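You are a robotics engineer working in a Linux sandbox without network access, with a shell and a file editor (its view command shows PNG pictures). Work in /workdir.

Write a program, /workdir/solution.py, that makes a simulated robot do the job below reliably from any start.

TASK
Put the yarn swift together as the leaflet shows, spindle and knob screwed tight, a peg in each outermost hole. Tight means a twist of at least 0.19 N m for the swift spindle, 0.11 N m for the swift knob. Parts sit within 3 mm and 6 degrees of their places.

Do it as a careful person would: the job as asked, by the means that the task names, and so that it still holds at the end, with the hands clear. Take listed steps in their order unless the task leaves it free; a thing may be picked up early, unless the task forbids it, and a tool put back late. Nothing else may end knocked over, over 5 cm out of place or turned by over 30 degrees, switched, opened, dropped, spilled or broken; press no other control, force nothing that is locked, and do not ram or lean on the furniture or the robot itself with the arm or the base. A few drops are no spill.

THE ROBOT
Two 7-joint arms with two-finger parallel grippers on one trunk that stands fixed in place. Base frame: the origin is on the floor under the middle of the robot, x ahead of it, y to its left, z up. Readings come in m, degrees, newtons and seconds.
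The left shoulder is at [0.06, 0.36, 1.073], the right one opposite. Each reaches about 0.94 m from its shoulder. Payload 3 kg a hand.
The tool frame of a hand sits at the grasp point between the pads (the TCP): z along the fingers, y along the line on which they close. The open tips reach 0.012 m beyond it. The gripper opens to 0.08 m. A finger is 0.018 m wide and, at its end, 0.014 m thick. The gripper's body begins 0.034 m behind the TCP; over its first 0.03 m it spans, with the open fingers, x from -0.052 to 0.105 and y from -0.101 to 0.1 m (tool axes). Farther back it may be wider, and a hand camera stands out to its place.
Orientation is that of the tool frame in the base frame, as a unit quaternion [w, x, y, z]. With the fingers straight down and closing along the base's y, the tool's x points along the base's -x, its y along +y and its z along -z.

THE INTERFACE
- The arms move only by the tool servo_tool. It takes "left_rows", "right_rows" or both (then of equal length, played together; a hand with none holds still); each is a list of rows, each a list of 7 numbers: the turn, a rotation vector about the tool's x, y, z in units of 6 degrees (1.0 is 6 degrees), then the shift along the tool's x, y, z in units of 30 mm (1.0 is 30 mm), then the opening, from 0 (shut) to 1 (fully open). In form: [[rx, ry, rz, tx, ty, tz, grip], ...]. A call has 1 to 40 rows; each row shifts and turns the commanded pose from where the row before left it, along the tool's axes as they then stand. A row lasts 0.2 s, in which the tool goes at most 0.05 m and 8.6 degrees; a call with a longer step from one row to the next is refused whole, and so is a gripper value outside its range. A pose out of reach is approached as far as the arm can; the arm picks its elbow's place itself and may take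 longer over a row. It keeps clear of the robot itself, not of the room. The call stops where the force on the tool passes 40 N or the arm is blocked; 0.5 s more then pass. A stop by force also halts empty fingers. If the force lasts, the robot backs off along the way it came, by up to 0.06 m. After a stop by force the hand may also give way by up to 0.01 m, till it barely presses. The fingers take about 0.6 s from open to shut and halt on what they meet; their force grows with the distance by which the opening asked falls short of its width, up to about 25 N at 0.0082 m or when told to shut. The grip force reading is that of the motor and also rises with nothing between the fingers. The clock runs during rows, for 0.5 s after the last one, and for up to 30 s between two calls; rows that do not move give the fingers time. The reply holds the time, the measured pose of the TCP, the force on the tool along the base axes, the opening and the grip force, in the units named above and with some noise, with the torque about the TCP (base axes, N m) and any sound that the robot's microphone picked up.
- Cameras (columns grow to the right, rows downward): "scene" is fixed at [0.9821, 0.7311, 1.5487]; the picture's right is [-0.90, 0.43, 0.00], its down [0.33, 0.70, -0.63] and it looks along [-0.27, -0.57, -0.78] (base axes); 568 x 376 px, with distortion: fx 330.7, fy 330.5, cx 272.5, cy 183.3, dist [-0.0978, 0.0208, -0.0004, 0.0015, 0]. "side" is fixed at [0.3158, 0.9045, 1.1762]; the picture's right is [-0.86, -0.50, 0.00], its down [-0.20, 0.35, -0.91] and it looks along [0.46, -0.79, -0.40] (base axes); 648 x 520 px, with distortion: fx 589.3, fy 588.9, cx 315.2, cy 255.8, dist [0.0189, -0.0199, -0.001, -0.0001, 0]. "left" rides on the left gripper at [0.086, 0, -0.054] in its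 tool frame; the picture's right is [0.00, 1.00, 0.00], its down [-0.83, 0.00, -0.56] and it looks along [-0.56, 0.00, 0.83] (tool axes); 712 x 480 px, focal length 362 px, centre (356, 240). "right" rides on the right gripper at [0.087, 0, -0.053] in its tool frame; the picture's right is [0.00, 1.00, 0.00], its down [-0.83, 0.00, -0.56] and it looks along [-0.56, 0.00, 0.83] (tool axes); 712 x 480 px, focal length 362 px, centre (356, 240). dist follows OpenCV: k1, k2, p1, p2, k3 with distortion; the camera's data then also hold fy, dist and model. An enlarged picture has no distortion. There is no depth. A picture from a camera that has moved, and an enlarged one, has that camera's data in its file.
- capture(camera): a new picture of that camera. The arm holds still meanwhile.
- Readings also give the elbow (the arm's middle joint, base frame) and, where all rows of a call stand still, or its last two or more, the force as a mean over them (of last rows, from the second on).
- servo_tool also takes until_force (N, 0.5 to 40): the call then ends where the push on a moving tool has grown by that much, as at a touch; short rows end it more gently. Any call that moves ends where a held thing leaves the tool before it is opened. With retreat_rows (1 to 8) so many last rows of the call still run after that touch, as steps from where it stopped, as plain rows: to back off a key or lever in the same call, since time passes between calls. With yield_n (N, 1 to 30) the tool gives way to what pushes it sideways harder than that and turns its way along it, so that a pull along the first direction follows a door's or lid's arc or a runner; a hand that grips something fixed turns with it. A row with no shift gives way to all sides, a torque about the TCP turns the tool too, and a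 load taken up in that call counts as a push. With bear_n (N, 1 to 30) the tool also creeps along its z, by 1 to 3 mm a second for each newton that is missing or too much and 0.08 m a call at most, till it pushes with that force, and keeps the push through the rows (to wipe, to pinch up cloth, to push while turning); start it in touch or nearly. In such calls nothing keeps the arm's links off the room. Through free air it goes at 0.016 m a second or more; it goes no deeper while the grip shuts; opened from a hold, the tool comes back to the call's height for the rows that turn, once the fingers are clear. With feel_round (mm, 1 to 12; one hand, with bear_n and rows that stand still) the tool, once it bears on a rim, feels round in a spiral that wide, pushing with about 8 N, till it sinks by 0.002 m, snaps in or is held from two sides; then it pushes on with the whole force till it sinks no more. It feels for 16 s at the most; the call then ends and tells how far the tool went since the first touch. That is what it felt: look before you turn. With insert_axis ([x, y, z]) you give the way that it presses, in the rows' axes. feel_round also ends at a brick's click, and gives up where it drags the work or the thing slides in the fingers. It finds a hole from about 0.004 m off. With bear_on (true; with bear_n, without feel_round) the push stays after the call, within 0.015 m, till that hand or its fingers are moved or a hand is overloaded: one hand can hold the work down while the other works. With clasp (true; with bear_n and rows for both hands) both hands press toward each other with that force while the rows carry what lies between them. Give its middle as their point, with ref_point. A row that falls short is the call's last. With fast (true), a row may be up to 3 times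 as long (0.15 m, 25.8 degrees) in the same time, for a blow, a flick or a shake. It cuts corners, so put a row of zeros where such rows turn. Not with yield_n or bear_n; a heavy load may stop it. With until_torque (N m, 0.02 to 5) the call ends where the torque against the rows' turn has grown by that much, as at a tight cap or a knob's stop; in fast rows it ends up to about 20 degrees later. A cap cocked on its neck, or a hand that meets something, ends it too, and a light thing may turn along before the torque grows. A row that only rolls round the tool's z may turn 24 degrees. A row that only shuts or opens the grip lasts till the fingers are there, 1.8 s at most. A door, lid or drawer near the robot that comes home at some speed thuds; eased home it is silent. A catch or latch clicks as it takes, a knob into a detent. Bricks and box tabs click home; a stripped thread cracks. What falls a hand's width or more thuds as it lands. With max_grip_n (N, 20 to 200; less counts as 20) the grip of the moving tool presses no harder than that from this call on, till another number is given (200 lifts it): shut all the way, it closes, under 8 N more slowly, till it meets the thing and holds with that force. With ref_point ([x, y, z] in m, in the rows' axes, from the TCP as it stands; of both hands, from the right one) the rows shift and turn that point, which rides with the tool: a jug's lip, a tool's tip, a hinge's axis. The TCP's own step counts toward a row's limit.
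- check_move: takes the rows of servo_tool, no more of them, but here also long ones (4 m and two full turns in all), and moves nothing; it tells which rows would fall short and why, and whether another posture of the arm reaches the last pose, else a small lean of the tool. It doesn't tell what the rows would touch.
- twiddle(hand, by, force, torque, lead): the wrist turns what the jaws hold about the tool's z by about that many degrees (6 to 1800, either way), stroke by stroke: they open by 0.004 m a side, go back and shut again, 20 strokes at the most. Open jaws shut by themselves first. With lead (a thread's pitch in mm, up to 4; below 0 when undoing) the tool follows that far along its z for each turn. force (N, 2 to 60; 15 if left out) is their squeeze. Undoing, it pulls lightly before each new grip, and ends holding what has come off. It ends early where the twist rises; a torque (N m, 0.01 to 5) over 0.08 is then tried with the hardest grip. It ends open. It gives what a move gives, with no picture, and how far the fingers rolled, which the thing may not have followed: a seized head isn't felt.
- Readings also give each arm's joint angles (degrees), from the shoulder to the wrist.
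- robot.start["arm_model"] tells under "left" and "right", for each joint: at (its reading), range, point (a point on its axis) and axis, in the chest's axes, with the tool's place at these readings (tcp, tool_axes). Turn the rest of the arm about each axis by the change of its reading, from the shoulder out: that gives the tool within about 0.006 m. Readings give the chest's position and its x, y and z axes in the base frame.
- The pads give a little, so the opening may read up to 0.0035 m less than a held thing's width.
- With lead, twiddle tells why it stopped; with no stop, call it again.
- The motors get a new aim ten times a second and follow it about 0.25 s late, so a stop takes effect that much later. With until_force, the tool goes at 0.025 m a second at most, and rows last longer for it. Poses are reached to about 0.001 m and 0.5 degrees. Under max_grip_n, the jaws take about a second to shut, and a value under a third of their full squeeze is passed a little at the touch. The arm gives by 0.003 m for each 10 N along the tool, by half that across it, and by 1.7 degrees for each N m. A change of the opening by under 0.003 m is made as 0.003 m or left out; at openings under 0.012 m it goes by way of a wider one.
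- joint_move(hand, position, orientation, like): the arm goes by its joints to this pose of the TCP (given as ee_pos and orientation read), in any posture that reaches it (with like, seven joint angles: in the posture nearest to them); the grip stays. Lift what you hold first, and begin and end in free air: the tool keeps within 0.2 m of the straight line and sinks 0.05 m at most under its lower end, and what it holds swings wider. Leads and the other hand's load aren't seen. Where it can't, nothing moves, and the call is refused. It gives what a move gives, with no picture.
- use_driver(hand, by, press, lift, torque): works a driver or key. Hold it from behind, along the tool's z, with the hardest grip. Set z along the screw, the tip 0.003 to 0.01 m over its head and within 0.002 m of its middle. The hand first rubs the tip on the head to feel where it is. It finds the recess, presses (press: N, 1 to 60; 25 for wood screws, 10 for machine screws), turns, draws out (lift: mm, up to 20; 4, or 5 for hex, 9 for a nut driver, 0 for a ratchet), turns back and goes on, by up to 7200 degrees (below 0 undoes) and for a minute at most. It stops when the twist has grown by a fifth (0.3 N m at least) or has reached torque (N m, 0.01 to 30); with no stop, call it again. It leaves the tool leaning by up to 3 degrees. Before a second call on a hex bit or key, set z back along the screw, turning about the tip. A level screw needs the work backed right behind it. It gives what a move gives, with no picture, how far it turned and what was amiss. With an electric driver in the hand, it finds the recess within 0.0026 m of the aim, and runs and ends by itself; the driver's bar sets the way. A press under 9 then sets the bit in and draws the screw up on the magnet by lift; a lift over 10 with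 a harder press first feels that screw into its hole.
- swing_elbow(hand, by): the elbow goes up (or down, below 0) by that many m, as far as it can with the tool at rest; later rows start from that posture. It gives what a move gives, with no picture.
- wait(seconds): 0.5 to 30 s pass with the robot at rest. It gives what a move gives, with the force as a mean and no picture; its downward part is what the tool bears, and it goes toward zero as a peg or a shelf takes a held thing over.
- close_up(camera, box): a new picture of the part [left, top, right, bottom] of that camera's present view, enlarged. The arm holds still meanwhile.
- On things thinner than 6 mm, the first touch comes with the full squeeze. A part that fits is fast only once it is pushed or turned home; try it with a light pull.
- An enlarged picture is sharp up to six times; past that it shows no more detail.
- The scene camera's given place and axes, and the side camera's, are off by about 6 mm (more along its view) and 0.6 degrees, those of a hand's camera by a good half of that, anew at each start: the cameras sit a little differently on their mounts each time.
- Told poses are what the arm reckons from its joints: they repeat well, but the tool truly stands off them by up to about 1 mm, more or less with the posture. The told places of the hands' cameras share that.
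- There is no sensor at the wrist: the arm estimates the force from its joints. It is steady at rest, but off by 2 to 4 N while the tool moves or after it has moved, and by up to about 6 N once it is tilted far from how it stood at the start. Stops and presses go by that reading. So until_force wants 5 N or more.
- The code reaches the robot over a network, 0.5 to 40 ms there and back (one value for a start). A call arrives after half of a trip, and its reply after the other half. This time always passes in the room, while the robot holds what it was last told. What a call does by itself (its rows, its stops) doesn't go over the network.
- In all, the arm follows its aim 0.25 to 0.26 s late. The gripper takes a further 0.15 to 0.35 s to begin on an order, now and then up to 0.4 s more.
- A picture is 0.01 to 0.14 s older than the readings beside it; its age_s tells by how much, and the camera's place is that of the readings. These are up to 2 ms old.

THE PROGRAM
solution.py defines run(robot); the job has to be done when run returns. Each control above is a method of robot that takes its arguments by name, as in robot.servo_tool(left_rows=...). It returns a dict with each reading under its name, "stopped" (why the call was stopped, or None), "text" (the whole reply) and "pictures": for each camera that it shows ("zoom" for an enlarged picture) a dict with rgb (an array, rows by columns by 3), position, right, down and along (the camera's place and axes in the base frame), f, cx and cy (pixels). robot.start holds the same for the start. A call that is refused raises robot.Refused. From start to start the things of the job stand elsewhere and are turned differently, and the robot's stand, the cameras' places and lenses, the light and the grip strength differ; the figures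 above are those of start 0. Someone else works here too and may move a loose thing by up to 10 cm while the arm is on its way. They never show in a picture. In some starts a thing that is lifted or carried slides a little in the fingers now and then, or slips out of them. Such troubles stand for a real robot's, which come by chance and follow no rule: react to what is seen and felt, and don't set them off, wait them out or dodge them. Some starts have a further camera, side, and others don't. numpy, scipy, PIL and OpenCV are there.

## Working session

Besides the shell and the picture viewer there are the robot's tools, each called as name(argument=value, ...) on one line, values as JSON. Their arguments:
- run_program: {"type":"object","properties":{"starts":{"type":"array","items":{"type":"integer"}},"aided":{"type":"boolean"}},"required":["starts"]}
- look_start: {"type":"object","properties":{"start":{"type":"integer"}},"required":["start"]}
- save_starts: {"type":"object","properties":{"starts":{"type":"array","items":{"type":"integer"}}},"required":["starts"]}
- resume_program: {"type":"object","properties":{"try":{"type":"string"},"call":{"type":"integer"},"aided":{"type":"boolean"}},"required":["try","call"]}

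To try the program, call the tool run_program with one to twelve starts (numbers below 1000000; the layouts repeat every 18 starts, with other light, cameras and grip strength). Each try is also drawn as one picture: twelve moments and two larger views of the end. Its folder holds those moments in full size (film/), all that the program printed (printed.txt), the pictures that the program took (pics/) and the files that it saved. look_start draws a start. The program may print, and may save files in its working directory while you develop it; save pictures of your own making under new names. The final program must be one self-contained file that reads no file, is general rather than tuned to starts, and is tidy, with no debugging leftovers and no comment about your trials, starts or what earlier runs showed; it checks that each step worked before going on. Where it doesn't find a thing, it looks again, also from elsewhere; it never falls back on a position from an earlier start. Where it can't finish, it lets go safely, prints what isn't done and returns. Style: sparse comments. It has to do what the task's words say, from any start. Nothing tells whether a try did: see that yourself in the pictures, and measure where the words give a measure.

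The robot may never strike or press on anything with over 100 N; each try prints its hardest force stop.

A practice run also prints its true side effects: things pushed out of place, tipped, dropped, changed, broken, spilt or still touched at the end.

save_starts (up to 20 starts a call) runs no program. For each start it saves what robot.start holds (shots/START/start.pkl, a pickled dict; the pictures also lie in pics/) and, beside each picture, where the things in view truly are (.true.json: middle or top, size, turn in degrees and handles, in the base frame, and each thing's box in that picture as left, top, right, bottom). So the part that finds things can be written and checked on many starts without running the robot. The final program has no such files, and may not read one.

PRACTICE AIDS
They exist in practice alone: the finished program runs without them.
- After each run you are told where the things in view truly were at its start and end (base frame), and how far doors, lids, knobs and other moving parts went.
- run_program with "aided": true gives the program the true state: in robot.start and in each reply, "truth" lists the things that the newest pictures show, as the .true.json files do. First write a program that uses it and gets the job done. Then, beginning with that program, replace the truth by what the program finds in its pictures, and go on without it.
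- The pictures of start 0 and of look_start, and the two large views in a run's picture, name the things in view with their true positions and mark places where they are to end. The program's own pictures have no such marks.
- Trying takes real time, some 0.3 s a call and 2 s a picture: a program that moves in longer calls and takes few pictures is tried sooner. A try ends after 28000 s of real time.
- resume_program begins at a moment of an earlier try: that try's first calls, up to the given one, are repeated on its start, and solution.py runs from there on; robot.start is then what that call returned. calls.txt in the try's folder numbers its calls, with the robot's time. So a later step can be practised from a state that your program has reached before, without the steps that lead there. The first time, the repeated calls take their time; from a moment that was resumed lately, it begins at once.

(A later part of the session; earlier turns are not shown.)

```bash
cd /workdir; cat dev/src/f_job.py
```

```text
# ---------------------------------------------------------------- the job

STROKE = 255  # degrees that the wrist turns in one go: an odd number of half facets
RECEIVE = turn(X, -60) @ turn(Z, -90) @ DOWN


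class Job:
    def __init__(self, robot):
        self.left, self.right = self.arms = Arm(robot, 'left'), Arm(robot, 'right')
        self.scene, self.surveys, self.calibrated = Scene(self.arms), 0, set()
        self.move = None  # the one that is being made

    # ---- moving about

    def travel(self, arm, goal, opening=None, alone=True):
        """Goes to the pose over all that is in the way, as low as is safe."""
        for other in self.arms:
            if alone and other is not arm and other.off(other.rest) > 0.03:
                self.travel(other, other.rest, alone=False)
        boxes = fingers(max(arm.opening, opening or 0)) + PALM
        for droop in (-7, 7) if arm.load else ():
            boxes += placed(arm.load.shape.bulk, turn(Y, droop) @ arm.held)
        for z in np.arange(min(arm.T[2, 3], goal[2, 3]), TOP + 0.36, 0.012):
            a, b = (shift(z=max(0, z - T[2, 3])) @ T for T in (arm.T, goal))
            way = np.array(arm.path(a, b, 0.025 if arm.load else 0.04))
            if self.scene.board.T is None:
                if z > TOP + 0.25:
                    break
            elif min(gaps(way, boxes, self.scene.obstacles(arm.load)).min(), lowest(way, boxes).min() - TOP) > 0.016:
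                break
        if opening is not None:
            arm.grip = min(1.0, opening / 0.08)
        stopped = arm.follow(arm.path(arm.T, a, 0.025) + list(way) + arm.path(b, goal, 0.025))
        if not stopped and arm.off(goal) > 3 * MM:
            stopped = arm.go(goal)
        if stopped or arm.off(goal) > 6 * MM:
            raise Trouble(f'the {arm.side} hand did not get where it was to go')

    def descend(self, arm, goal):
        """Brings the open hand down round a part."""
        arm.go(shift(z=0.03) @ goal, 0.02)
        for height in (0.008, 0):
            if arm.go(shift(z=height) @ goal, 0.004, until_force=8) and arm.off(goal) > 2 * MM:
                raise Trouble('the fingers met something on their way down')

    def survey(self):
        """Looks at the whole board with both hands; each time from somewhat other places."""
        views, (dx, dy) = [], [(0, 0), (-0.04, 0.04), (0.02, -0.04), (-0.08, 0)][self.surveys % 4]
        self.surveys += 1
        for arm, stops in zip(self.arms, ([(0.59, 0.33, 1.06, 0), (0.73, 0.46, 1.02, -90)],
                                          [(0.59, -0.03, 1.06, 0), (0.73, -0.19, 1.02, 90)])):
            for stop in stops:
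                self.travel(arm, shift(dx, dy) @ flat(*stop) @ DOWN, 0.08)
                arm.jaws(0.08)
                views += arm.look()
                if calibrate(views[-1]) > 0.7:
                    self.calibrated.add(arm)
        if len(self.calibrated) < 2:
            raise Trouble('a hand camera does not show the fingers clearly')
        self.scene.take_in(views)
        return views

    # ---- planning

    def meeting(self):
        """The left hand's pose when it takes the spindle over."""
        return shift(*self.scene.board.p + (-0.12, -0.07, 0.145)) @ RECEIVE

    def stroke_start(self, arm, T):
        """The upright pose at T's place, with the pads on T's facets, from which the wrist can turn a whole stroke."""
        roll = arm.mid_roll(shift(*T[:3, 3]) @ DOWN) + STROKE / 2
        return shift(*T[:3, 3]) @ turn(Z, roll + wrap(heading(T) - roll, 30)) @ DOWN

    def seat_table(self, arm, part, seats):
        """Like table, for the part's seats. Threaded parts need an upright hand, or else the other hand."""
        scene, grips, obstacles = self.scene, GRIPS[part.kind], self.scene.obstacles(part)
        if part.kind not in THREAD:
            cost, poses = scene.table(arm, 'peg hole' if part.kind == 'peg' else part.kind, seats, grips, obstacles)
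            return cost + [grip.blindness() if part.kind in BARS else 0 for grip in grips], poses
        cost, poses = np.full((1, len(grips)), np.inf), np.zeros((1, len(grips), 4, 4))
        for i, grip in enumerate(grips):
            if grip.tilt == 0:
                poses[0, i] = self.stroke_start(arm, seats[0] @ grip.T)
                cost[0, i] = arm.strain(poses[0, i])[0] + grip.cost
            elif part.kind == 'spindle' and arm is self.right and grip.width == COLLAR_GRIP.width:
                spindle = self.meeting() @ inv(SHAFT.T)
                T = min((spindle @ turn(Z, a) @ grip.T for a in (0, 180)), key=lambda T: T[2, 2])
                taker = placed(fingers(SHAFT.open) + PALM, self.meeting())
                room = gaps(T[None], fingers(grip.open) + PALM, taker + obstacles)[0]
                poses[0, i], cost[0, i] = T, arm.strain(T)[0] + 4 * (1 - room / 0.03) ** 2 if room > 3 * MM else np.inf
        return cost, poses

    def route(self, part, seats, aside=False):
        """The first move on the best way to a seat. Where needed (or with aside) the way leads over free places."""
        scene, grips = self.scene, GRIPS[part.kind]
        rows = [[scene.table(arm, part.kind, [part.T], grips, scene.obstacles(part)) for arm in self.arms],
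                [self.seat_table(arm, part, seats) for arm in self.arms]]
        direct = min((here[0] + there[0]).min() for here, there in zip(*rows))
        places = scene.free_places(part) if aside or direct > 16 else []
        if places:
            later = scene.ghosts('foot', 'lower arm', 'upper arm') if part.kind == 'knob' else scene.ghosts('foot')
            obstacles = scene.obstacles(part) + bulk([p for p in later if p.kind != part.kind])
            rows.append([scene.table(arm, part.kind, places, grips, obstacles) for arm in self.arms])
        cost, poses = (np.concatenate([np.concatenate([t[i] for t in row], 1) for row in rows]) for i in (0, 1))
        left = np.r_[np.inf, np.zeros(len(seats)), np.full(len(places), np.inf)]
        for _ in range(2):
            left[1:] = np.minimum(left, 6 + (cost + (cost + left[:, None]).min(0)).min(1))[1:]
        if aside:
            left[1:1 + len(seats)] = np.inf
        total = cost[0] + cost + left[:, None]
        goal, i = np.unravel_index(total.argmin(), total.shape)
        return Move(total[goal, i], self.arms[i // len(grips)], grips[i % len(grips)], poses[0, i], poses[goal, i],
                    goal <= len(seats))

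    def hindrance(self, part):
        """A loose part that lies where this one is to go, or that couldn't be taken once it is there."""
        scene = self.scene
        ghosts = {'foot': scene.ghosts('foot'), 'lower arm': scene.ghosts('lower arm', 'upper arm')}.get(part.kind)
        for other in scene.loose if ghosts else ():
            if other is not part and other.T is not None and norm(other.p - scene.base.p) < 0.3:
                if gaps(other.T[None], other.shape.bulk, bulk(ghosts))[0] < 8 * MM:
                    return other
                if other.kind not in BARS and scene.reach(other, scene.obstacles(other, part) + bulk(ghosts)) > 8:
                    return other
        return None

    # ---- taking and placing

    def fetch(self, part, seats, aside=False):
        """Picks the part up and returns the move that it is held for."""
        scene, looks = self.scene, 0
        while True:
            self.move = move = self.route(part, seats, aside)
            if np.isinf(move.cost):
                self.make_room(part)
                raise Trouble(f'there is no way to take the {part.kind}')
            arm, hover = move.arm, shift(z=LIFT) @ move.pick
            if looks and arm.off(hover) < 0.012:
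                break
            self.travel(arm, hover, move.grip.open)
            views, looks = arm.look(), looks + 1
            core = carry(part.T, COLOURS[part.kind][1])
            hidden = part.kind not in BARS and views[0].open_to(core, scene.parts(part)).mean() < 0.5
            if looks > 4 or not hidden and relocate(part, views, scene.parts()) < 0.55:
                raise Trouble(f'the {part.kind} is not where it was')
            part.lay = part.T
        self.descend(arm, move.pick)
        arm.clamp(move.grip.width)
        x, _, z = (inv(arm.T) @ move.pick)[:3, 3]
        arm.load, arm.held, arm.grasp, arm.taken = part, shift(x, 0, z) @ inv(move.grip.T), move.grip, arm.T
        arm.rise(0.025)
        return move

    def make_room(self, part):
        """Gets the swift out of the way of a part that can't be taken, or else pushes the part aside."""
        scene, swift, best = self.scene, self.scene.stand + self.scene.rotor, (np.inf,)
        dx = scene.home[0] + 0.025 * np.sign(scene.base.p[0] - part.p[0]) - scene.base.p[0]
        moves = [(a, STILL) for a in (0, 22, -22, 45, -45) if scene.rotor or not a]
        for slide in (np.array([dx, s * dy]) for s in (-1, 1) for dy in (0.04, 0.09, 0.14, 0.19)):
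            way = np.array([shift(*k * slide) for k in (0.2, 0.4, 0.6, 0.8, 1)])
            if gaps(way, bulk(swift), bulk(scene.parts(*swift))).min() > MM and abs(scene.base.p[1] + slide[1] - scene.home[1]) < 0.21:
                moves.append((0, slide))
        for degrees, slide in moves:
            with scene.suppose(degrees, slide):
                crowding = 60 - 200 * gaps(part.T[None], part.shape.bulk, bulk(swift), 0.15)[0]
                cost = min(scene.reach(part, scene.obstacles(part)), crowding) + 30 * norm(slide) + 5 * bool(degrees or slide.any())
            best = min(best, (cost, degrees, slide), key=lambda b: b[0])
        if best[1] or best[2].any():
            self.shove(*best[1:])
        else:
            self.rake(part)

    def rake(self, part):
        """Pushes the part's thick end toward the open and toward the robot, with the fingers shut."""
        scene, corners, starts, pushes, merits = self.scene, carry(part.T, part.shape.corners), [], [], []
        obstacles = scene.obstacles(part) + bulk([scene.board] * int(overhang(scene.board, part.p) > 0))
        low, high = corners[:, 2].min(), corners[:, 2].max()
        aim = 0.7 * corners[corners[:, 2] > high - MM].mean(0) + 0.3 * part.p
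        hands = np.array([turn(Z, a) @ turn(Y, tilt) @ DOWN for a in range(0, 360, 30) for tilt in (0, -22, 22, -45, 45)])
        for way in (turn(Z, a)[:3, 0] for a in range(0, 360, 20)):
            room = gaps(np.array([shift(*d * way) @ part.T for d in (0.006, 0.015, 0.03, 0.045)]), part.shape.bulk, obstacles)
            merit = 100 * room.sum() + 5 * way @ unit(scene.board.p - (0.08, 0, 0) - part.p)
            for back, z in itertools.product((0.03, 0.045), (low + 4 * MM, high - 4.5 * MM)):
                for T, under in zip(hands, lowest(hands, fingers(0))):
                    starts.append(shift(*(aim - back * way - 0.008 * T[:3, 2])[:2], z - under) @ T)
                    pushes.append(shift(*(back + 0.025) * way))
                    merits.append(merit - 200 * (z - low))
        starts, pushes = np.array(starts), np.array(pushes)
        arm, i = self.cheapest(lambda arm: scene.costs(arm, starts, 0, scene.obstacles()) - merits
                               + scene.costs(arm, pushes @ starts, 0, scene.obstacles(part)))
        self.travel(arm, shift(z=LIFT) @ starts[i], 0)
        self.descend(arm, starts[i])
        arm.go(pushes[i] @ starts[i], 0.004, until_force=10)
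        arm.rise(LIFT)

    def cheapest(self, costs_for):
        """The arm that has the least of all costs, and the index of that cost."""
        cost = np.array([costs_for(arm) for arm in self.arms])
        side, i = np.unravel_index(cost.argmin(), cost.shape)
        if np.isinf(cost[side, i]):
            raise Trouble('neither hand can get to the work')
        return self.arms[side], i

    def check_load(self, arm, views):
        if self.scene.refit_load(arm, views) < 0.5:
            raise Trouble(f'the {arm.load.kind} is not to be seen between the fingers')

    def lay_down(self, arm, place):
        """Lays the held part down in this pose."""
        part = arm.load
        self.travel(arm, shift(z=0.04) @ place @ inv(arm.held))
        if part.kind not in BARS:
            self.scene.refit_load(arm, arm.look())
            place = pose((swing(part.T[:3, 2], place[:3, 2]) @ part.T)[:3, :3], place[:3, 3])
        goal = place @ inv(arm.held)
        goal[2, 3] += max(-0.5 * MM, TOP - lowest(goal[None], fingers(arm.grasp.open) + PALM)[0])
        arm.go(shift(z=0.014) @ goal, 0.01)
        arm.go(goal, 0.002, until_force=8)
        arm.release(arm.grasp.open)
        part.T = part.lay = place
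        arm.rise(LIFT)

    def put_back(self, arm):
        """Lays the held part down where it came from or on a free place; failing that, with the hand as it took it."""
        scene, part = self.scene, arm.load
        places = np.vstack([alike(part.kind, T) for T in [part.lay] + scene.sockets(part.kind) + scene.free_places(part)])
        cost = scene.costs(arm, places @ inv(arm.held), arm.grasp.open, scene.obstacles(part))
        cost += 15 * norm(places[:, :3, 3] - part.lay[:3, 3], axis=1)
        R = arm.taken @ arm.held
        self.lay_down(arm, places[cost.argmin()] if np.isfinite(cost.min())
                      else pose(R[:3, :3], [*part.lay[:2, 3], rest_height(part.kind, R)]))

    def hand_over(self, move):
        giver, taker, part = self.right, self.left, self.right.load
        self.travel(giver, move.place)
        self.check_load(giver, giver.look(carry(part.T, part.shape.corners)))
        spindle = self.meeting() @ inv(SHAFT.T)
        goal = pose((swing(part.T[:3, 2], spindle[:3, 2]) @ part.T)[:3, :3], spindle[:3, 3]) @ inv(giver.held)
        if gaps(goal[None], fingers(giver.grasp.open) + PALM, placed(fingers(0.03) + PALM, self.meeting()))[0] < MM:
            raise Trouble('the spindle has turned between the fingers')
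        giver.settle(goal)
        self.travel(taker, shift(y=0.08) @ self.meeting() @ shift(z=-0.07), 0.03, alone=False)
        goal = shift(*carry(part.T, SHAFT.T[:3, 3])) @ swing(spindle[:3, 2], part.T[:3, 2]) @ RECEIVE
        taker.go(goal @ shift(z=-0.05))
        for back in (0.01, 0):
            if taker.go(goal @ shift(z=-back), 0.005, until_force=8):
                taker.go(goal @ shift(z=-0.08))
                raise Trouble('the hands met in passing the spindle')
        try:
            taker.clamp(SHAFT.width)
        except Trouble:
            taker.jaws(0.03)
            taker.go(goal @ shift(z=-0.08))
            raise
        giver.release(0.05)
        taker.load, taker.held, taker.grasp, taker.taken = part, inv(SHAFT.T), SHAFT, DOWN
        giver.go(giver.T @ shift(z=-0.07))
        self.travel(giver, giver.rest, alone=False)

    def align(self, arm, seat_shows=True):
        """Looks at the held part and its seat together."""
        scene, part = self.scene, arm.load
        end = part.shape.corners[part.shape.corners[:, 2] < (-0.03 if part.kind == 'peg' else 0.012)]
        if part.kind in BARS:
            end = SIGNS * (0.025, 0.025, 0.011)
        detail = np.vstack([carry(part.T, end), carry(shift(z=min(ENTRY[part.kind], 0.02)) @ scene.seat_of(part), end)])
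        views = arm.look() if part.kind == 'foot' else arm.look(detail)
        self.check_load(arm, views)
        if seat_shows:
            scene.track(views)

    def over_seat(self, arm, height):
        return self.scene.seat_of(arm.load) @ shift(z=height) @ inv(arm.held)

    def sink(self, arm, height, stir):
        """Lowers the held part to this height over its seat; with stir, in circles of that radius."""
        goal = self.over_seat(arm, height)
        for _ in range(2):
            way = arm.path(arm.T, goal, 0.3 * MM if stir else 1.5 * MM)
            radii = stir * np.minimum(1, np.minimum(np.arange(len(way)), np.arange(len(way))[::-1]) / 5)
            way = [shift(r * np.cos(0.9 * i), r * np.sin(0.9 * i)) @ T for i, (r, T) in enumerate(zip(radii, way))]
            if not arm.follow(way, until_force=7 if stir else 5) or arm.T[2, 3] < goal[2, 3] + 3 * MM:
                break

    def mate(self, arm, place):
        """Brings the held part down on its seat, or on the start of its thread."""
        scene, part = self.scene, arm.load
        entry, end = ENTRY[part.kind], THREAD.get(part.kind, 0)
        beside = 0.05 * np.sign(place[:3, 1] @ (arm.pivots[0] - place[:3, 3])) * (part.kind in BARS)  # a bar hides its seat
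        for stir in (0, 1.2 * MM, 1.8 * MM, 1.2 * MM):
            self.travel(arm, shift(z=entry + 0.025) @ place @ shift(y=beside))
            self.align(arm)
            goal = self.over_seat(arm, end)[None]
            room = gaps(goal, fingers(arm.grasp.open - 6 * MM) + PALM, scene.obstacles(part))[0]
            if room < 0 or lowest(goal, fingers(arm.grasp.width) + PALM)[0] < TOP - MM:
                raise Trouble(f'the {part.kind} has turned between the fingers')
            arm.go(self.over_seat(arm, entry + 0.016), 0.015)
            arm.go(self.over_seat(arm, entry + 0.008), 0.004)
            if arm.off(self.over_seat(arm, entry + 0.008)) > 4 * MM:
                raise Trouble(f'the {part.kind} cannot be brought over its place')
            self.align(arm, not beside)
            arm.go(self.over_seat(arm, entry + 0.004), 0.003)
            arm.settle(self.over_seat(arm, entry + 0.002))
            self.sink(arm, end - (0.0015 if end else 0.0005), stir)
            self.align(arm)
            if scene.seated(part, end + (MM if end else 2 * MM), 4 * (part.kind in BARS)):
                return
            arm.rise(entry + 0.02 - scene.misfit(part)[1])
            scene.arrange()
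            place = self.over_seat(arm, 0)
        raise Trouble(f'the {part.kind} does not go into its place')

    def gauge(self, arm, part, degrees=3):
        """Looks where a part that was let go sits on the swift. Returns its height over its seat."""
        scene, height = self.scene, self.scene.misfit(part)[1]
        views = arm.look(carry(part.T, SIGNS * 0.025 if part.kind in BARS else part.shape.corners))
        scene.track(views, 5, degrees)
        seat, facets, best = scene.seat_of(part) @ shift(z=height), 15 * (part.kind in THREAD), (0.0, None)
        sigma = (1, 1, 0.7, 0.5, 0.5, 1) if part.kind in BARS else (1, 1, 1.5, 1.5, 1.5, 1 + facets)
        for turned_ in (0, 10, -10) if facets else (0,):
            part.T = seat @ turn(Z, turned_)
            score = share(best_fit([part], views, scene.parts(), sigma, (2.5, 2.5, 3, 0, 0, 0)))
            best = max(best, (score, part.T), key=lambda b: b[0])
        if best[0] < 0.5:
            raise Trouble(f'the {part.kind} has not stayed on the swift')
        part.T = part.lay = best[1]
        return scene.misfit(part)[1]

    # ---- screwing

    def twist_on(self, arm, axis, degrees, step, press, **options):
        """Turns the hand clockwise about the upright through axis, pressed down by press.

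        Returns how far it turned, and by how much the torque grew."""
        arm.follow([shift(z=-press * k) @ arm.T for k in (0.5, 1, 1)])
        start, torque, angles = arm.T, arm.torque, np.linspace(0, degrees, int(np.ceil(degrees / step)) + 1)[1:]
        arm.follow([shift(z=-a / 360 * MM) @ about(axis, turn(Z, -a)) @ start for a in angles], **options)
        return (heading(start @ inv(arm.T)) + 30) % 360 - 30, arm.torque - torque

    def facet(self, part):
        return heading(inv(self.scene.base.T) @ part.T)

    def screw(self, arm, part, grip):
        """Screws the part down in strokes that stop at a rise of the twist.

        Such a stop backs off a little, so the last stroke is a short one that goes through and fails to turn the part."""
        scene, firm = self.scene, False
        for _ in range(30):
            facet, base = self.facet(part), heading(scene.base.T)
            if not arm.load:
                arm.settle(self.stroke_start(arm, scene.seat_of(part) @ shift(z=scene.misfit(part)[1]) @ grip.T))
                arm.clamp(grip.width)
            axis = arm.T[:3, 3] + arm.T[:3, 0] * (((part.p if arm.load else scene.base.p) - arm.T[:3, 3]) @ arm.T[:3, 0])
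            if firm:
                turned_, torque = self.twist_on(arm, axis, 20, 3, 2.5 * MM)
            else:
                turned_, torque = self.twist_on(arm, axis, STROKE, 7.5, 2 * MM, until_torque=0.25)
            arm.release(grip.open)
            part.T = shift(z=-turned_ / 720 * MM) @ about(part.p, turn(Z, -turned_)) @ part.T
            goal = self.stroke_start(arm, part.T @ grip.T)
            arm.go(shift(*goal[:3, 3]) @ turn(Z, arm.angles(arm.T)[0]) @ DOWN)
            arm.roll(arm.angles(goal)[0] - arm.angles(arm.T)[0])
            down, moved = self.gauge(arm, part, 10) < 1.6 * MM, facet - self.facet(part)
            resisted = part.kind == 'spindle' or torque > 0.15 or wrap(base - heading(scene.base.T)) > 2
            if firm and down and resisted and abs(wrap(moved - 3, 30)) < 6:
                arm.rise(LIFT)
                return
            firm = down and (abs(wrap(moved - turned_, 30)) > 4 or not firm and turned_ < STROKE - 10)
        raise Trouble(f'the {part.kind} does not go down its thread')

    def tighten(self, part):
        """The smooth shaft slips too soon: holds the base down by the collar and turns that till the fingers slip."""
        scene, press = self.scene, 5 * MM
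        for _ in range(10):
            starts = np.array([scene.seat_of(part) @ turn(Z, a) @ COLLAR_GRIP.T for a in range(0, 360, 30)])
            arm, i = self.cheapest(lambda arm: sum(
                scene.costs(arm, about(part.p, turn(Z, -a)) @ starts, COLLAR_GRIP.open, scene.obstacles(part)) for a in (0, 22, 45)))
            seat = scene.seat_of(part)
            self.travel(arm, shift(z=LIFT) @ starts[i], COLLAR_GRIP.open)
            self.gauge(arm, part)
            facet, base = self.facet(part), heading(scene.base.T)
            start = flat(*scene.seat_of(part)[:3, 3], wrap(heading(part.T) - heading(seat), 30)) @ shift(*-seat[:3, 3]) @ starts[i]
            self.descend(arm, start)
            arm.clamp(COLLAR_GRIP.width)
            turned_ = self.twist_on(arm, part.p, 45, 3, press)[0]
            arm.release(COLLAR_GRIP.open)
            arm.rise(LIFT)
            height = self.gauge(arm, part, 10)
            if abs(wrap(heading(scene.base.T) - base)) > 8:
                press = min(press + 2 * MM, 9 * MM)
            elif height < 1.5 * MM and turned_ > 35 and abs(wrap(self.facet(part) - facet, 30)) < 6:
                return
        raise Trouble('the spindle does not get tight')

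    # ---- moving the swift

    def shove(self, degrees, slide=STILL):
        """Pushes the rotor round, or slides the whole swift, with one of its bars between the fingers."""
        scene = self.scene
        scene.arrange()
        bars, moving = scene.rotor[:2] or scene.stand[:2], scene.rotor + scene.stand * (not degrees)
        width = np.ptp(bars[0].shape.corners[:, 1])
        grips = [Grip(width / MM, s * x, 6, tilt) for s in (-1, 1) for x in (60, 80, 100) for tilt in (0, -15, 15)]
        starts, opening = np.array([T @ grip.T for b in bars for T in alike(b.kind, b.T) for grip in grips]), grips[0].open
        crowded = np.where(gaps(starts, fingers(opening) + PALM, scene.obstacles(*bars)) > 4 * MM, 0, np.inf)

        def way(angle):
            steps = np.linspace(0, 1, int(abs(angle) / 3 + norm(slide) / 0.006) + 2)
            return [shift(*k * slide) @ about(scene.base.p, turn(Z, k * angle)) for k in steps]

        arm, i = self.cheapest(lambda arm: crowded + sum(
            scene.costs(arm, T @ starts, opening, scene.obstacles(*moving)) for T in way(degrees)[::5] + way(degrees)[-1:]))
        held, aim = inv(bars[0].T) @ starts[i], scene.spin() + degrees
        self.travel(arm, shift(z=LIFT) @ starts[i], opening)
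        scene.track(arm.look())
        start = bars[0].T @ held
        self.descend(arm, start)
        arm.jaws(width + 3 * MM if degrees else 0)
        arm.follow([T @ start for T in way(wrap(aim - scene.spin()) if degrees else 0)])
        scene.displace(wrap(arm.angles(arm.T)[0] - arm.angles(start)[0]), STILL if degrees else (arm.T - start)[:2, 3])
        arm.jaws(opening)
        arm.rise(LIFT)
        scene.track(arm.look(), 8, 8)
        scene.arrange()

    def offer_hole(self, peg):
        """Turns the rotor by quarters while that brings a free hole into much easier reach."""
        for _ in range(2):
            options = []
            for degrees in (0, -90, 90, -180, 180):
                with self.scene.suppose(degrees):
                    options.append((self.route(peg, self.scene.seats('peg')).cost + abs(degrees) / 18, abs(degrees), degrees))
                if options[0][0] < 7:
                    break
            if not min(options)[2]:
                break
            self.shove(np.clip(min(options)[2], -90, 90))

    # ---- the steps

    def step(self):
        """Does the next thing that is to be done, and checks it."""
        scene = self.scene
        scene.arrange()
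        kind = scene.loose[0].kind
        known = [p for p in scene.loose if p.kind == kind and p.T is not None]
        if not known:
            raise Trouble(f'the {kind} was not found')
        part = min(known, key=lambda p: (not scene.seated(p), lean(p.T) > 20, p.p[0]))
        if scene.seated(part, THREAD.get(kind, 0)):
            arm, grip = self.left, GRIPS[kind][0]
            if kind in THREAD:
                self.travel(arm, shift(z=LIFT) @ self.stroke_start(arm, part.T @ grip.T), grip.open)
                self.gauge(arm, part)
                self.descend(arm, self.stroke_start(arm, part.T @ grip.T))
        else:
            if kind == 'peg':
                self.offer_hole(part)
            seats, other = scene.seats(kind), self.hindrance(part)
            move = self.fetch(other, scene.seats(other.kind), True) if other else self.fetch(part, seats)
            arm, grip, place = move.arm, move.grip, move.place
            if not move.seat:
                self.lay_down(arm, place @ inv(grip.T))
                return
            if kind == 'spindle' and grip is not SHAFT:
                self.hand_over(move)
                arm, grip, place = self.left, SHAFT, self.stroke_start(self.left, seats[0] @ SHAFT.T)
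            self.mate(arm, place)
            if kind not in THREAD:
                arm.release(grip.open)
                part.T = scene.seat_of(part)
                arm.rise(LIFT)
                self.gauge(arm, part)
                if not scene.seated(part):
                    raise Trouble(f'the {kind} is not down in its place')
        if kind in THREAD:
            self.screw(arm, part, grip)
        if kind == 'spindle':
            self.tighten(part)
        scene.add(part)
        self.move, self.left.shunned, self.right.shunned = None, [], []

    def finish(self):
        """Turns the rotor in line with the feet, as the leaflet shows it, and looks whether all pegs still stand."""
        scene = self.scene
        if norm(scene.home - scene.base.p[:2]) > 0.035:
            self.shove(0, scene.home - scene.base.p[:2])
        for _ in range(4):
            if abs(wrap(scene.spin(), 180)) > 2:
                self.shove(-wrap(scene.spin(), 180))
        views = self.survey()
        for peg in scene.rotor[2:]:
            if recognise(Part('peg', peg.T), views, scene.parts(peg), 3) < 0.4:
                scene.rotor.remove(peg)
                scene.loose.append(peg)
        if scene.loose or abs(wrap(scene.spin(), 180)) > 4:
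            raise Trouble('the swift is not as the leaflet shows it')

    def let_go(self):
        """Frees both hands without dropping anything."""
        if self.move:
            self.move.arm.shunned += [self.move.pick, self.move.place]
            self.move = None
        for arm in self.arms:
            if arm.load:
                self.put_back(arm)
            elif arm.T[2, 3] < TOP + 0.2:
                arm.jaws(min(0.08, arm.opening + 0.012))
                arm.rise(LIFT)

    def park(self):
        for arm in self.arms:
            self.travel(arm, arm.rest, alone=False)


def run(robot):
    job, failures, lost, done = Job(robot), Counter(), True, False
    while not done and failures[len(job.scene.loose)] < 8:
        try:
            if lost:
                job.let_go()
                job.survey()
                lost = False
            if job.scene.loose:
                job.step()
            else:
                job.finish()
                done = True
        except (Trouble, robot.Refused) as trouble:
            print(f'Trying again: {trouble}.')
            failures[len(job.scene.loose)] += 1
            lost = True
    for action in (job.let_go, job.park):
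        with suppress(Trouble, robot.Refused):
            action()
    if not done:
        print('Not done:', ', '.join(part.kind for part in job.scene.loose) or 'turning the rotor in line with the feet')
```

```bash
cd /workdir; cat dev/src/e_scene.py
```

```text
# ---------------------------------------------------------------- what stands where

STEPS = ('foot', 'spindle', 'ring', 'lower arm', 'upper arm', 'knob', 'peg', 'peg', 'peg', 'peg')
HEIGHT = {'foot': 0, 'spindle': 0.0329, 'ring': 0.035, 'lower arm': 0.054, 'upper arm': 0.054, 'knob': 0.075}
ENTRY = {'foot': 0.022, 'spindle': 0.016, 'ring': 0.0465, 'lower arm': 0.0265, 'upper arm': 0.018, 'knob': 0.008,
         'peg': 0.013}  # height over its seat at which a part first meets the swift
THREAD = {'spindle': 0.0045, 'knob': 0.007}
ROTOR = ('lower arm', 'upper arm', 'peg')
STILL = np.zeros(2)


class Scene:
    def __init__(self, arms):
        self.arms, self.board, self.rack, self.base = arms, Part('board'), Part('rack'), Part('base')
        self.stand, self.rotor, self.loose = [self.base], [], [Part(kind) for kind in STEPS]
        self.home = None  # where the base first lay

    def parts(self, *but):
        return [p for p in (self.rack, *self.stand, *self.rotor, *self.loose) if p.T is not None and p not in but]

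    def obstacles(self, *but):
        """The parts, and round the board the room that the leaflet and other things on the table may take."""
        slope = self.board.T @ shift(0.215, 0, -0.01) @ turn(Y, 32)
        return (bulk(self.parts(*but)) + placed([span(-400, 400, 390, 600, -9, 38)], self.board.T)
                + placed([span(0, 99, -450, 450, 0, 340)], slope))

    def costs(self, arm, poses, opening, obstacles):
        """What it costs to bring the hand down to each of the poses; infinite where that can't be done."""
        hand, cost = fingers(opening) + PALM, np.full(len(poses), np.inf)
        floor = np.where(overhang(self.board, poses[:, :3, 3]) > 0, TABLE, TOP)
        at = np.flatnonzero((poses[:, 2, 2] < -0.55) & (lowest(poses, hand) > floor + 0.8 * MM))
        strain = arm.strain(poses[at])
        at, strain = at[np.isfinite(strain)], strain[np.isfinite(strain)]
        T = poses[at]
        room = np.min([gaps(shift(z=z) @ T, hand, obstacles, 0.015) for z in (0, LIFT / 2, LIFT)], 0)
        room[gaps(T, hand, bulk([self.board]), MM) < 0.8 * MM] = 0
        twisted = apart(T, arm.T)
        away = np.minimum(1, norm(T[:, :2, 3] - arm.T[:2, 3], axis=1) / 0.04 + 2 * twisted) + 0.1 * twisted
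        awkward = 4 * (1 + T[:, 2, 2]) + 8 * np.abs(T[:, 2, 1]) + 4 * (1 - room / 0.015) ** 2
        blind = 4 * (gaps(T, SIGHT, obstacles, MM) < 0)
        failed = sum(1.5 * (apart(T, S) < 0.6) * (norm(T[:, :3, 3] - S[:3, 3], axis=1) < 0.012) for S in arm.shunned)
        cost[at] = np.where(room > 2.5 * MM, strain + awkward + away + blind + failed, np.inf)
        return cost

    def table(self, arm, kind, places, grips, obstacles):
        """For each place of the part and each grip, the cost of the best tool pose, and that pose."""
        poses = np.array([alike(kind, T) for T in places])[:, None] @ np.array([grip.T for grip in grips])[:, None]
        cost = np.zeros(poses.shape[:3])
        for opening in {grip.open for grip in grips}:
            at = [grip.open == opening for grip in grips]
            cost[:, at] = self.costs(arm, poses[:, at].reshape(-1, 4, 4), opening, obstacles).reshape(cost[:, at].shape)
        best = np.take_along_axis(poses, cost.argmin(2)[..., None, None, None], 2)[:, :, 0]
        return cost.min(2) + [grip.cost / 2 for grip in grips], best

    def reach(self, part, obstacles):
        """The least that it costs to take the part where it lies."""
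        return min(self.table(arm, part.kind, [part.T], GRIPS[part.kind], obstacles)[0].min() for arm in self.arms)

    def arrange(self):
        """Sets the swift level, and its rotor on the spindle."""
        for group, z in ((self.stand, 0.011), (self.rotor, 0.065)):
            if group:
                fix = flat(*self.base.p[:2], TOP + z, heading(group[0].T)) @ inv(group[0].T)
                for part in group:
                    part.T = fix @ part.T

    def displace(self, degrees, slide):
        """Turns the rotor, and slides the whole swift."""
        spun = about(self.base.p, turn(Z, degrees))
        for part in self.stand + self.rotor:
            part.T = shift(*slide) @ (spun @ part.T if part in self.rotor else part.T)

    @contextmanager
    def suppose(self, degrees, slide=STILL):
        self.displace(degrees, slide)
        yield
        self.displace(-degrees, -slide)

    def spin(self):
        return heading(inv(self.base.T) @ self.rotor[0].T) if self.rotor else 0.0

    def seats(self, kind):
        if kind == 'peg':
            holes = [bar_.T @ shift(x, 0, 0.041) for bar_ in self.rotor[:2] for x in (-0.16, 0.16)]
            return [T for T in holes if all(norm(T[:3, 3] - peg.p) > 0.03 for peg in self.rotor[2:])]
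        return [self.base.T @ flat(0, 0, HEIGHT[kind], {'foot': 90, 'upper arm': 90 + self.spin()}.get(kind, 0))]

    def seat_of(self, part):
        """The free seat nearest to the part, turned as the part is, as far as the seat allows."""
        seat = min(self.seats(part.kind), key=lambda T: norm(T[:3, 3] - part.p))
        if part.kind in BARS:
            return max(alike(part.kind, seat), key=lambda T: T[:3, 0] @ part.T[:3, 0])
        return pose((swing(part.T[:3, 2], seat[:3, 2]) @ part.T)[:3, :3], seat[:3, 3])

    def misfit(self, part):
        """How far the part is beside and over its seat, and turned from it (degrees)."""
        off = inv(self.seat_of(part)) @ part.T
        return norm(off[:2, 3]), off[2, 3], np.degrees(Rotation.from_matrix(off[:3, :3]).magnitude())

    def seated(self, part, height=0.0, slack=0):
        """Whether the part is on its seat, or at most that high over it and turned by slack degrees more."""
        beside, over, turned_ = self.misfit(part)
        return (beside < (2.2 if part.kind in THREAD else 5) * MM and -5 * MM < over < height + 2 * MM
                and turned_ < slack + (3 if part.kind in BARS else 6))

    def add(self, part):
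        self.arrange()
        part.T = self.seat_of(part)
        self.loose.remove(part)
        (self.rotor if part.kind in ROTOR else self.stand).append(part)

    def ghosts(self, *kinds):
        return [Part(kind, self.seats(kind)[0]) for kind in kinds if any(p.kind == kind for p in self.loose)]

    def sockets(self, kind):
        """Poses in the rack's free holes."""
        if kind not in ('peg', 'spindle'):
            return []
        holes = [self.rack.T @ shift(x, 0, {'peg': 0.045, 'spindle': 0.0384}[kind]) for x in np.arange(-0.12, 0.13, 0.06)]
        return [T for T in holes if all(norm(T[:2, 3] - p.p[:2]) > 0.02 or p.p[2] > T[2, 3] + 0.02 for p in self.parts(self.rack))]

    def free_places(self, part):
        """Poses in which the part could be laid down on the board, clear of all else and of the swift to be."""
        kind = part.kind
        turns = {'ring': [np.eye(4)], 'knob': [np.eye(4)] + [turn(Z, a) @ turn(Y, 90) for a in range(0, 360, 45)] * int(lean(part.T) > 60)}
        tilt = {'spindle': 102, 'peg': 87}.get(kind, 0)
        turns = turns.get(kind) or [turn(Z, a) @ turn(Y, tilt) for a in range(0, 360 if tilt else 180, 45)]
        spots = [carry(self.board.T, np.array([x, y, 0])) for x in np.arange(-0.15, 0.11, 0.05) for y in np.arange(-0.25, 0.31, 0.05)]
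        poses = np.array([shift(*spot[:2], rest_height(kind, R)) @ R for spot in spots for R in turns])
        poses = poses[[overhang(self.board, carry(T, part.shape.corners)).max() == 0 for T in poses]]
        room = gaps(poses, part.shape.bulk, self.obstacles(part) + bulk(self.ghosts('foot') * (kind != 'foot')), 0.06)
        best = np.argsort(norm(poses[:, :2, 3] - self.board.p[:2] + (0.12, 0.08), axis=1) - 5 * room)
        return list(poses[[i for i in best if room[i] > 0.015][:12 * len(turns) + 12]])

    def refit(self, views, reach=5, degrees=3):
        """Fits the swift to the views. Returns how well it fits where its parts are to be seen."""
        self.arrange()
        others, wide = self.parts(), (reach, reach, 0, 0, 0, degrees)
        hits = [best_fit(self.stand + self.rotor, views, others, (3, 3, 1.5, 0.25, 0.25, 2), wide)]
        if self.rotor:
            spun, tipped = (1.5, 1.5, 0, 0, 0, 10), (0, 0, 0, 4, 4, 3)
            play = (1.5, 1.5, 0.7, 0.2, 0.2, 3) if self.stand[-1].kind == 'knob' else (1.5, 1.5, 1.5, 0.7, 0.7, 3)
            hits = [best_fit(self.rotor, views, others, play, spun, tipped),
                    best_fit(self.stand, views, others, (1, 1, 1, 0.2, 0.2, 2), spun)]
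        elif len(self.stand) > 1:  # the foot has play in its notch
            groups = self.stand[1:2], self.stand[:1] + self.stand[2:]
            hits = [fit(Body(group, (0.3, 0.3, 0.05, 0.02, 0.02, 0.2)), views, others, (4, 3))[1] for group in groups]
        return share(np.concatenate(hits), 40)

    def track(self, views, reach=5, degrees=3):
        """Follows the swift from where it was, further afield if it doesn't fit there."""
        group, best = self.stand + self.rotor, (0.0, None)
        before = [part.T for part in group]
        for turned_, wider in ((0, 0), (0, 10), (-15, 4), (-30, 4)):
            if best[0] < 0.62:
                put(group, about(before[0][:3, 3], turn(Z, turned_)) @ np.array(before))
                score = self.refit(views, reach + wider, max(degrees, 8 * bool(wider))) - 0.05 * bool(wider)
                best = max(best, (score, [part.T for part in group]), key=lambda b: b[0])
        put(group, best[1] if best[0] > 0.5 else before)
        if best[0] <= 0.5:
            raise Trouble('the swift is not where it was')

    def find_swift(self, views):
        """Finds the swift as far as it is built: where it was, or else wherever there is a walnut bar."""
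        group, before, best = self.stand + self.rotor, self.base.T, (0.0, None)
        shape = np.array([inv(before) @ part.T for part in group])
        spots = patches('base', views, self.loose, self.board, (0.26, 0.04), np.arange(0, 180, 2), 2)
        starts = [before] + [flat(*p, before[2, 3], heading(before) + wrap(a - heading(before), 90)) for p, a in spots]
        for spin, start in itertools.product((0, 20, -20, 40, -40, 60, -60, 80, -80) if self.rotor else (0,), starts):
            if best[0] < 0.75:
                put(group, [start @ turn(Z, spin * (part in self.rotor)) @ T for part, T in zip(group, shape)])
                self.refit(views, 20, 10)
                best = max(best, (self.refit(views), [part.T for part in group]), key=lambda b: b[0])
        put(group, best[1] if best[0] > 0.55 else before @ shape)
        if best[0] <= 0.55:
            raise Trouble('the swift was not found')

    def refit_load(self, arm, views):
        """Finds how the part lies between the fingers. Returns how well it fits."""
        part, others, tool = arm.load, self.parts(), views[0].tool
        frame = tool @ turn(Y, np.degrees(np.arctan2(arm.held[0, 2], arm.held[2, 2])))
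        best, facets = (0.0, tool @ arm.held), 15 * (part.kind in THREAD)
        for slide, pivot_, good in ((0, 0, 1), (5, 0, 0.85), (14, 0, 0.7), *((6, a, 0.62) for a in (14, -14, 28, -28))):
            if best[0] < good:
                part.T = tool @ turn(Y, pivot_) @ arm.held
                search(Body([part], (9,) * 6, frame), views[:1], others, (slide, 0, slide, 0, min(2 * slide, 12), 0))
                search(Body([part], (9,) * 6, part.T), views, others, (0, 0, 0, 0, 0, facets))
                score = agreement(part, *refine(Body([part], (1.5, 0.3, 1.5, 0.7, 2, 0.7 + facets), frame), views, others))
                best = max(best, (score - slide / 200 - abs(pivot_) / 500, part.T), key=lambda b: b[0])
        arm.held = inv(tool) @ best[1]
        part.T = arm.T @ arm.held
        return best[0]

    def find(self, part, views):
        """Finds a loose part anew, unless it is still where it was."""
        if part.T is None or recognise(part, views, self.parts(), 8) < 0.78:
            part.T, seats = None, []
            if part.kind == self.loose[0].kind and part is not self.base:
                seats = [seat @ shift(z=THREAD.get(part.kind, 0) / 2) for seat in self.seats(part.kind)]
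            best, finder = (0.6, None), find_bar if part.kind in BARS else find_small
            for level in LEVELS:
                if best[0] < 0.7:
                    sockets = self.sockets(part.kind) + seats if level == 0 else []
                    for score, T in finder(part.kind, views, self.parts(), self.board, sockets, level):
                        if level == 0 or gaps(T[None], part.shape.bulk, bulk(self.parts()))[0] < 4 * MM:
                            best = max(best, (score - 0.05 * bool(level), T), key=lambda b: b[0])
            part.T = best[1]
        part.lay = part.T

    def take_in(self, views):
        """Brings all places up to date from pictures of the whole board."""
        if self.board.T is None:
            self.board.T = find_board(views)
            self.rack.T = self.board.T @ shift(y=-0.33)
            body = Body([self.board, self.rack], (20, 20, 0.1, 0.01, 0.01, 2))
            search(body, views, [], (20, 20, 0, 0, 0, 1))
            if share(fit(body, views, [], (8, 6, 4, 3))[1]) < 0.35:
                self.board.T = self.rack.T = None
                raise Trouble('the board was not found')
        grid = np.array([(x, y, 0) for x in np.arange(-0.18, 0.19, 0.02) for y in np.arange(-0.3, 0.36, 0.02)])
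        wood = carry(self.board.T, grid)
        for arm in self.arms:
            own = [view for view in views if view.arm is arm]
            colours = [view.sample(view.rgb, view.project(wood[view.open_to(wood, [])])[0][None])[0] for view in own]
            arm.white = np.median(np.vstack(colours), 0) if own else arm.white
        for view in views:
            anchor(view, [self.board, self.rack], self.parts())
        if len(self.stand) == 1:
            self.find(self.base, views)
        else:
            self.find_swift(views)
        if self.base.T is None:
            raise Trouble('the base was not found')
        self.home = self.base.p[:2] if self.home is None else self.home
        self.arrange()
        for part in sorted(self.loose, key=lambda p: (p.kind not in BARS, p.kind != 'peg')):
            self.find(part, views)
```

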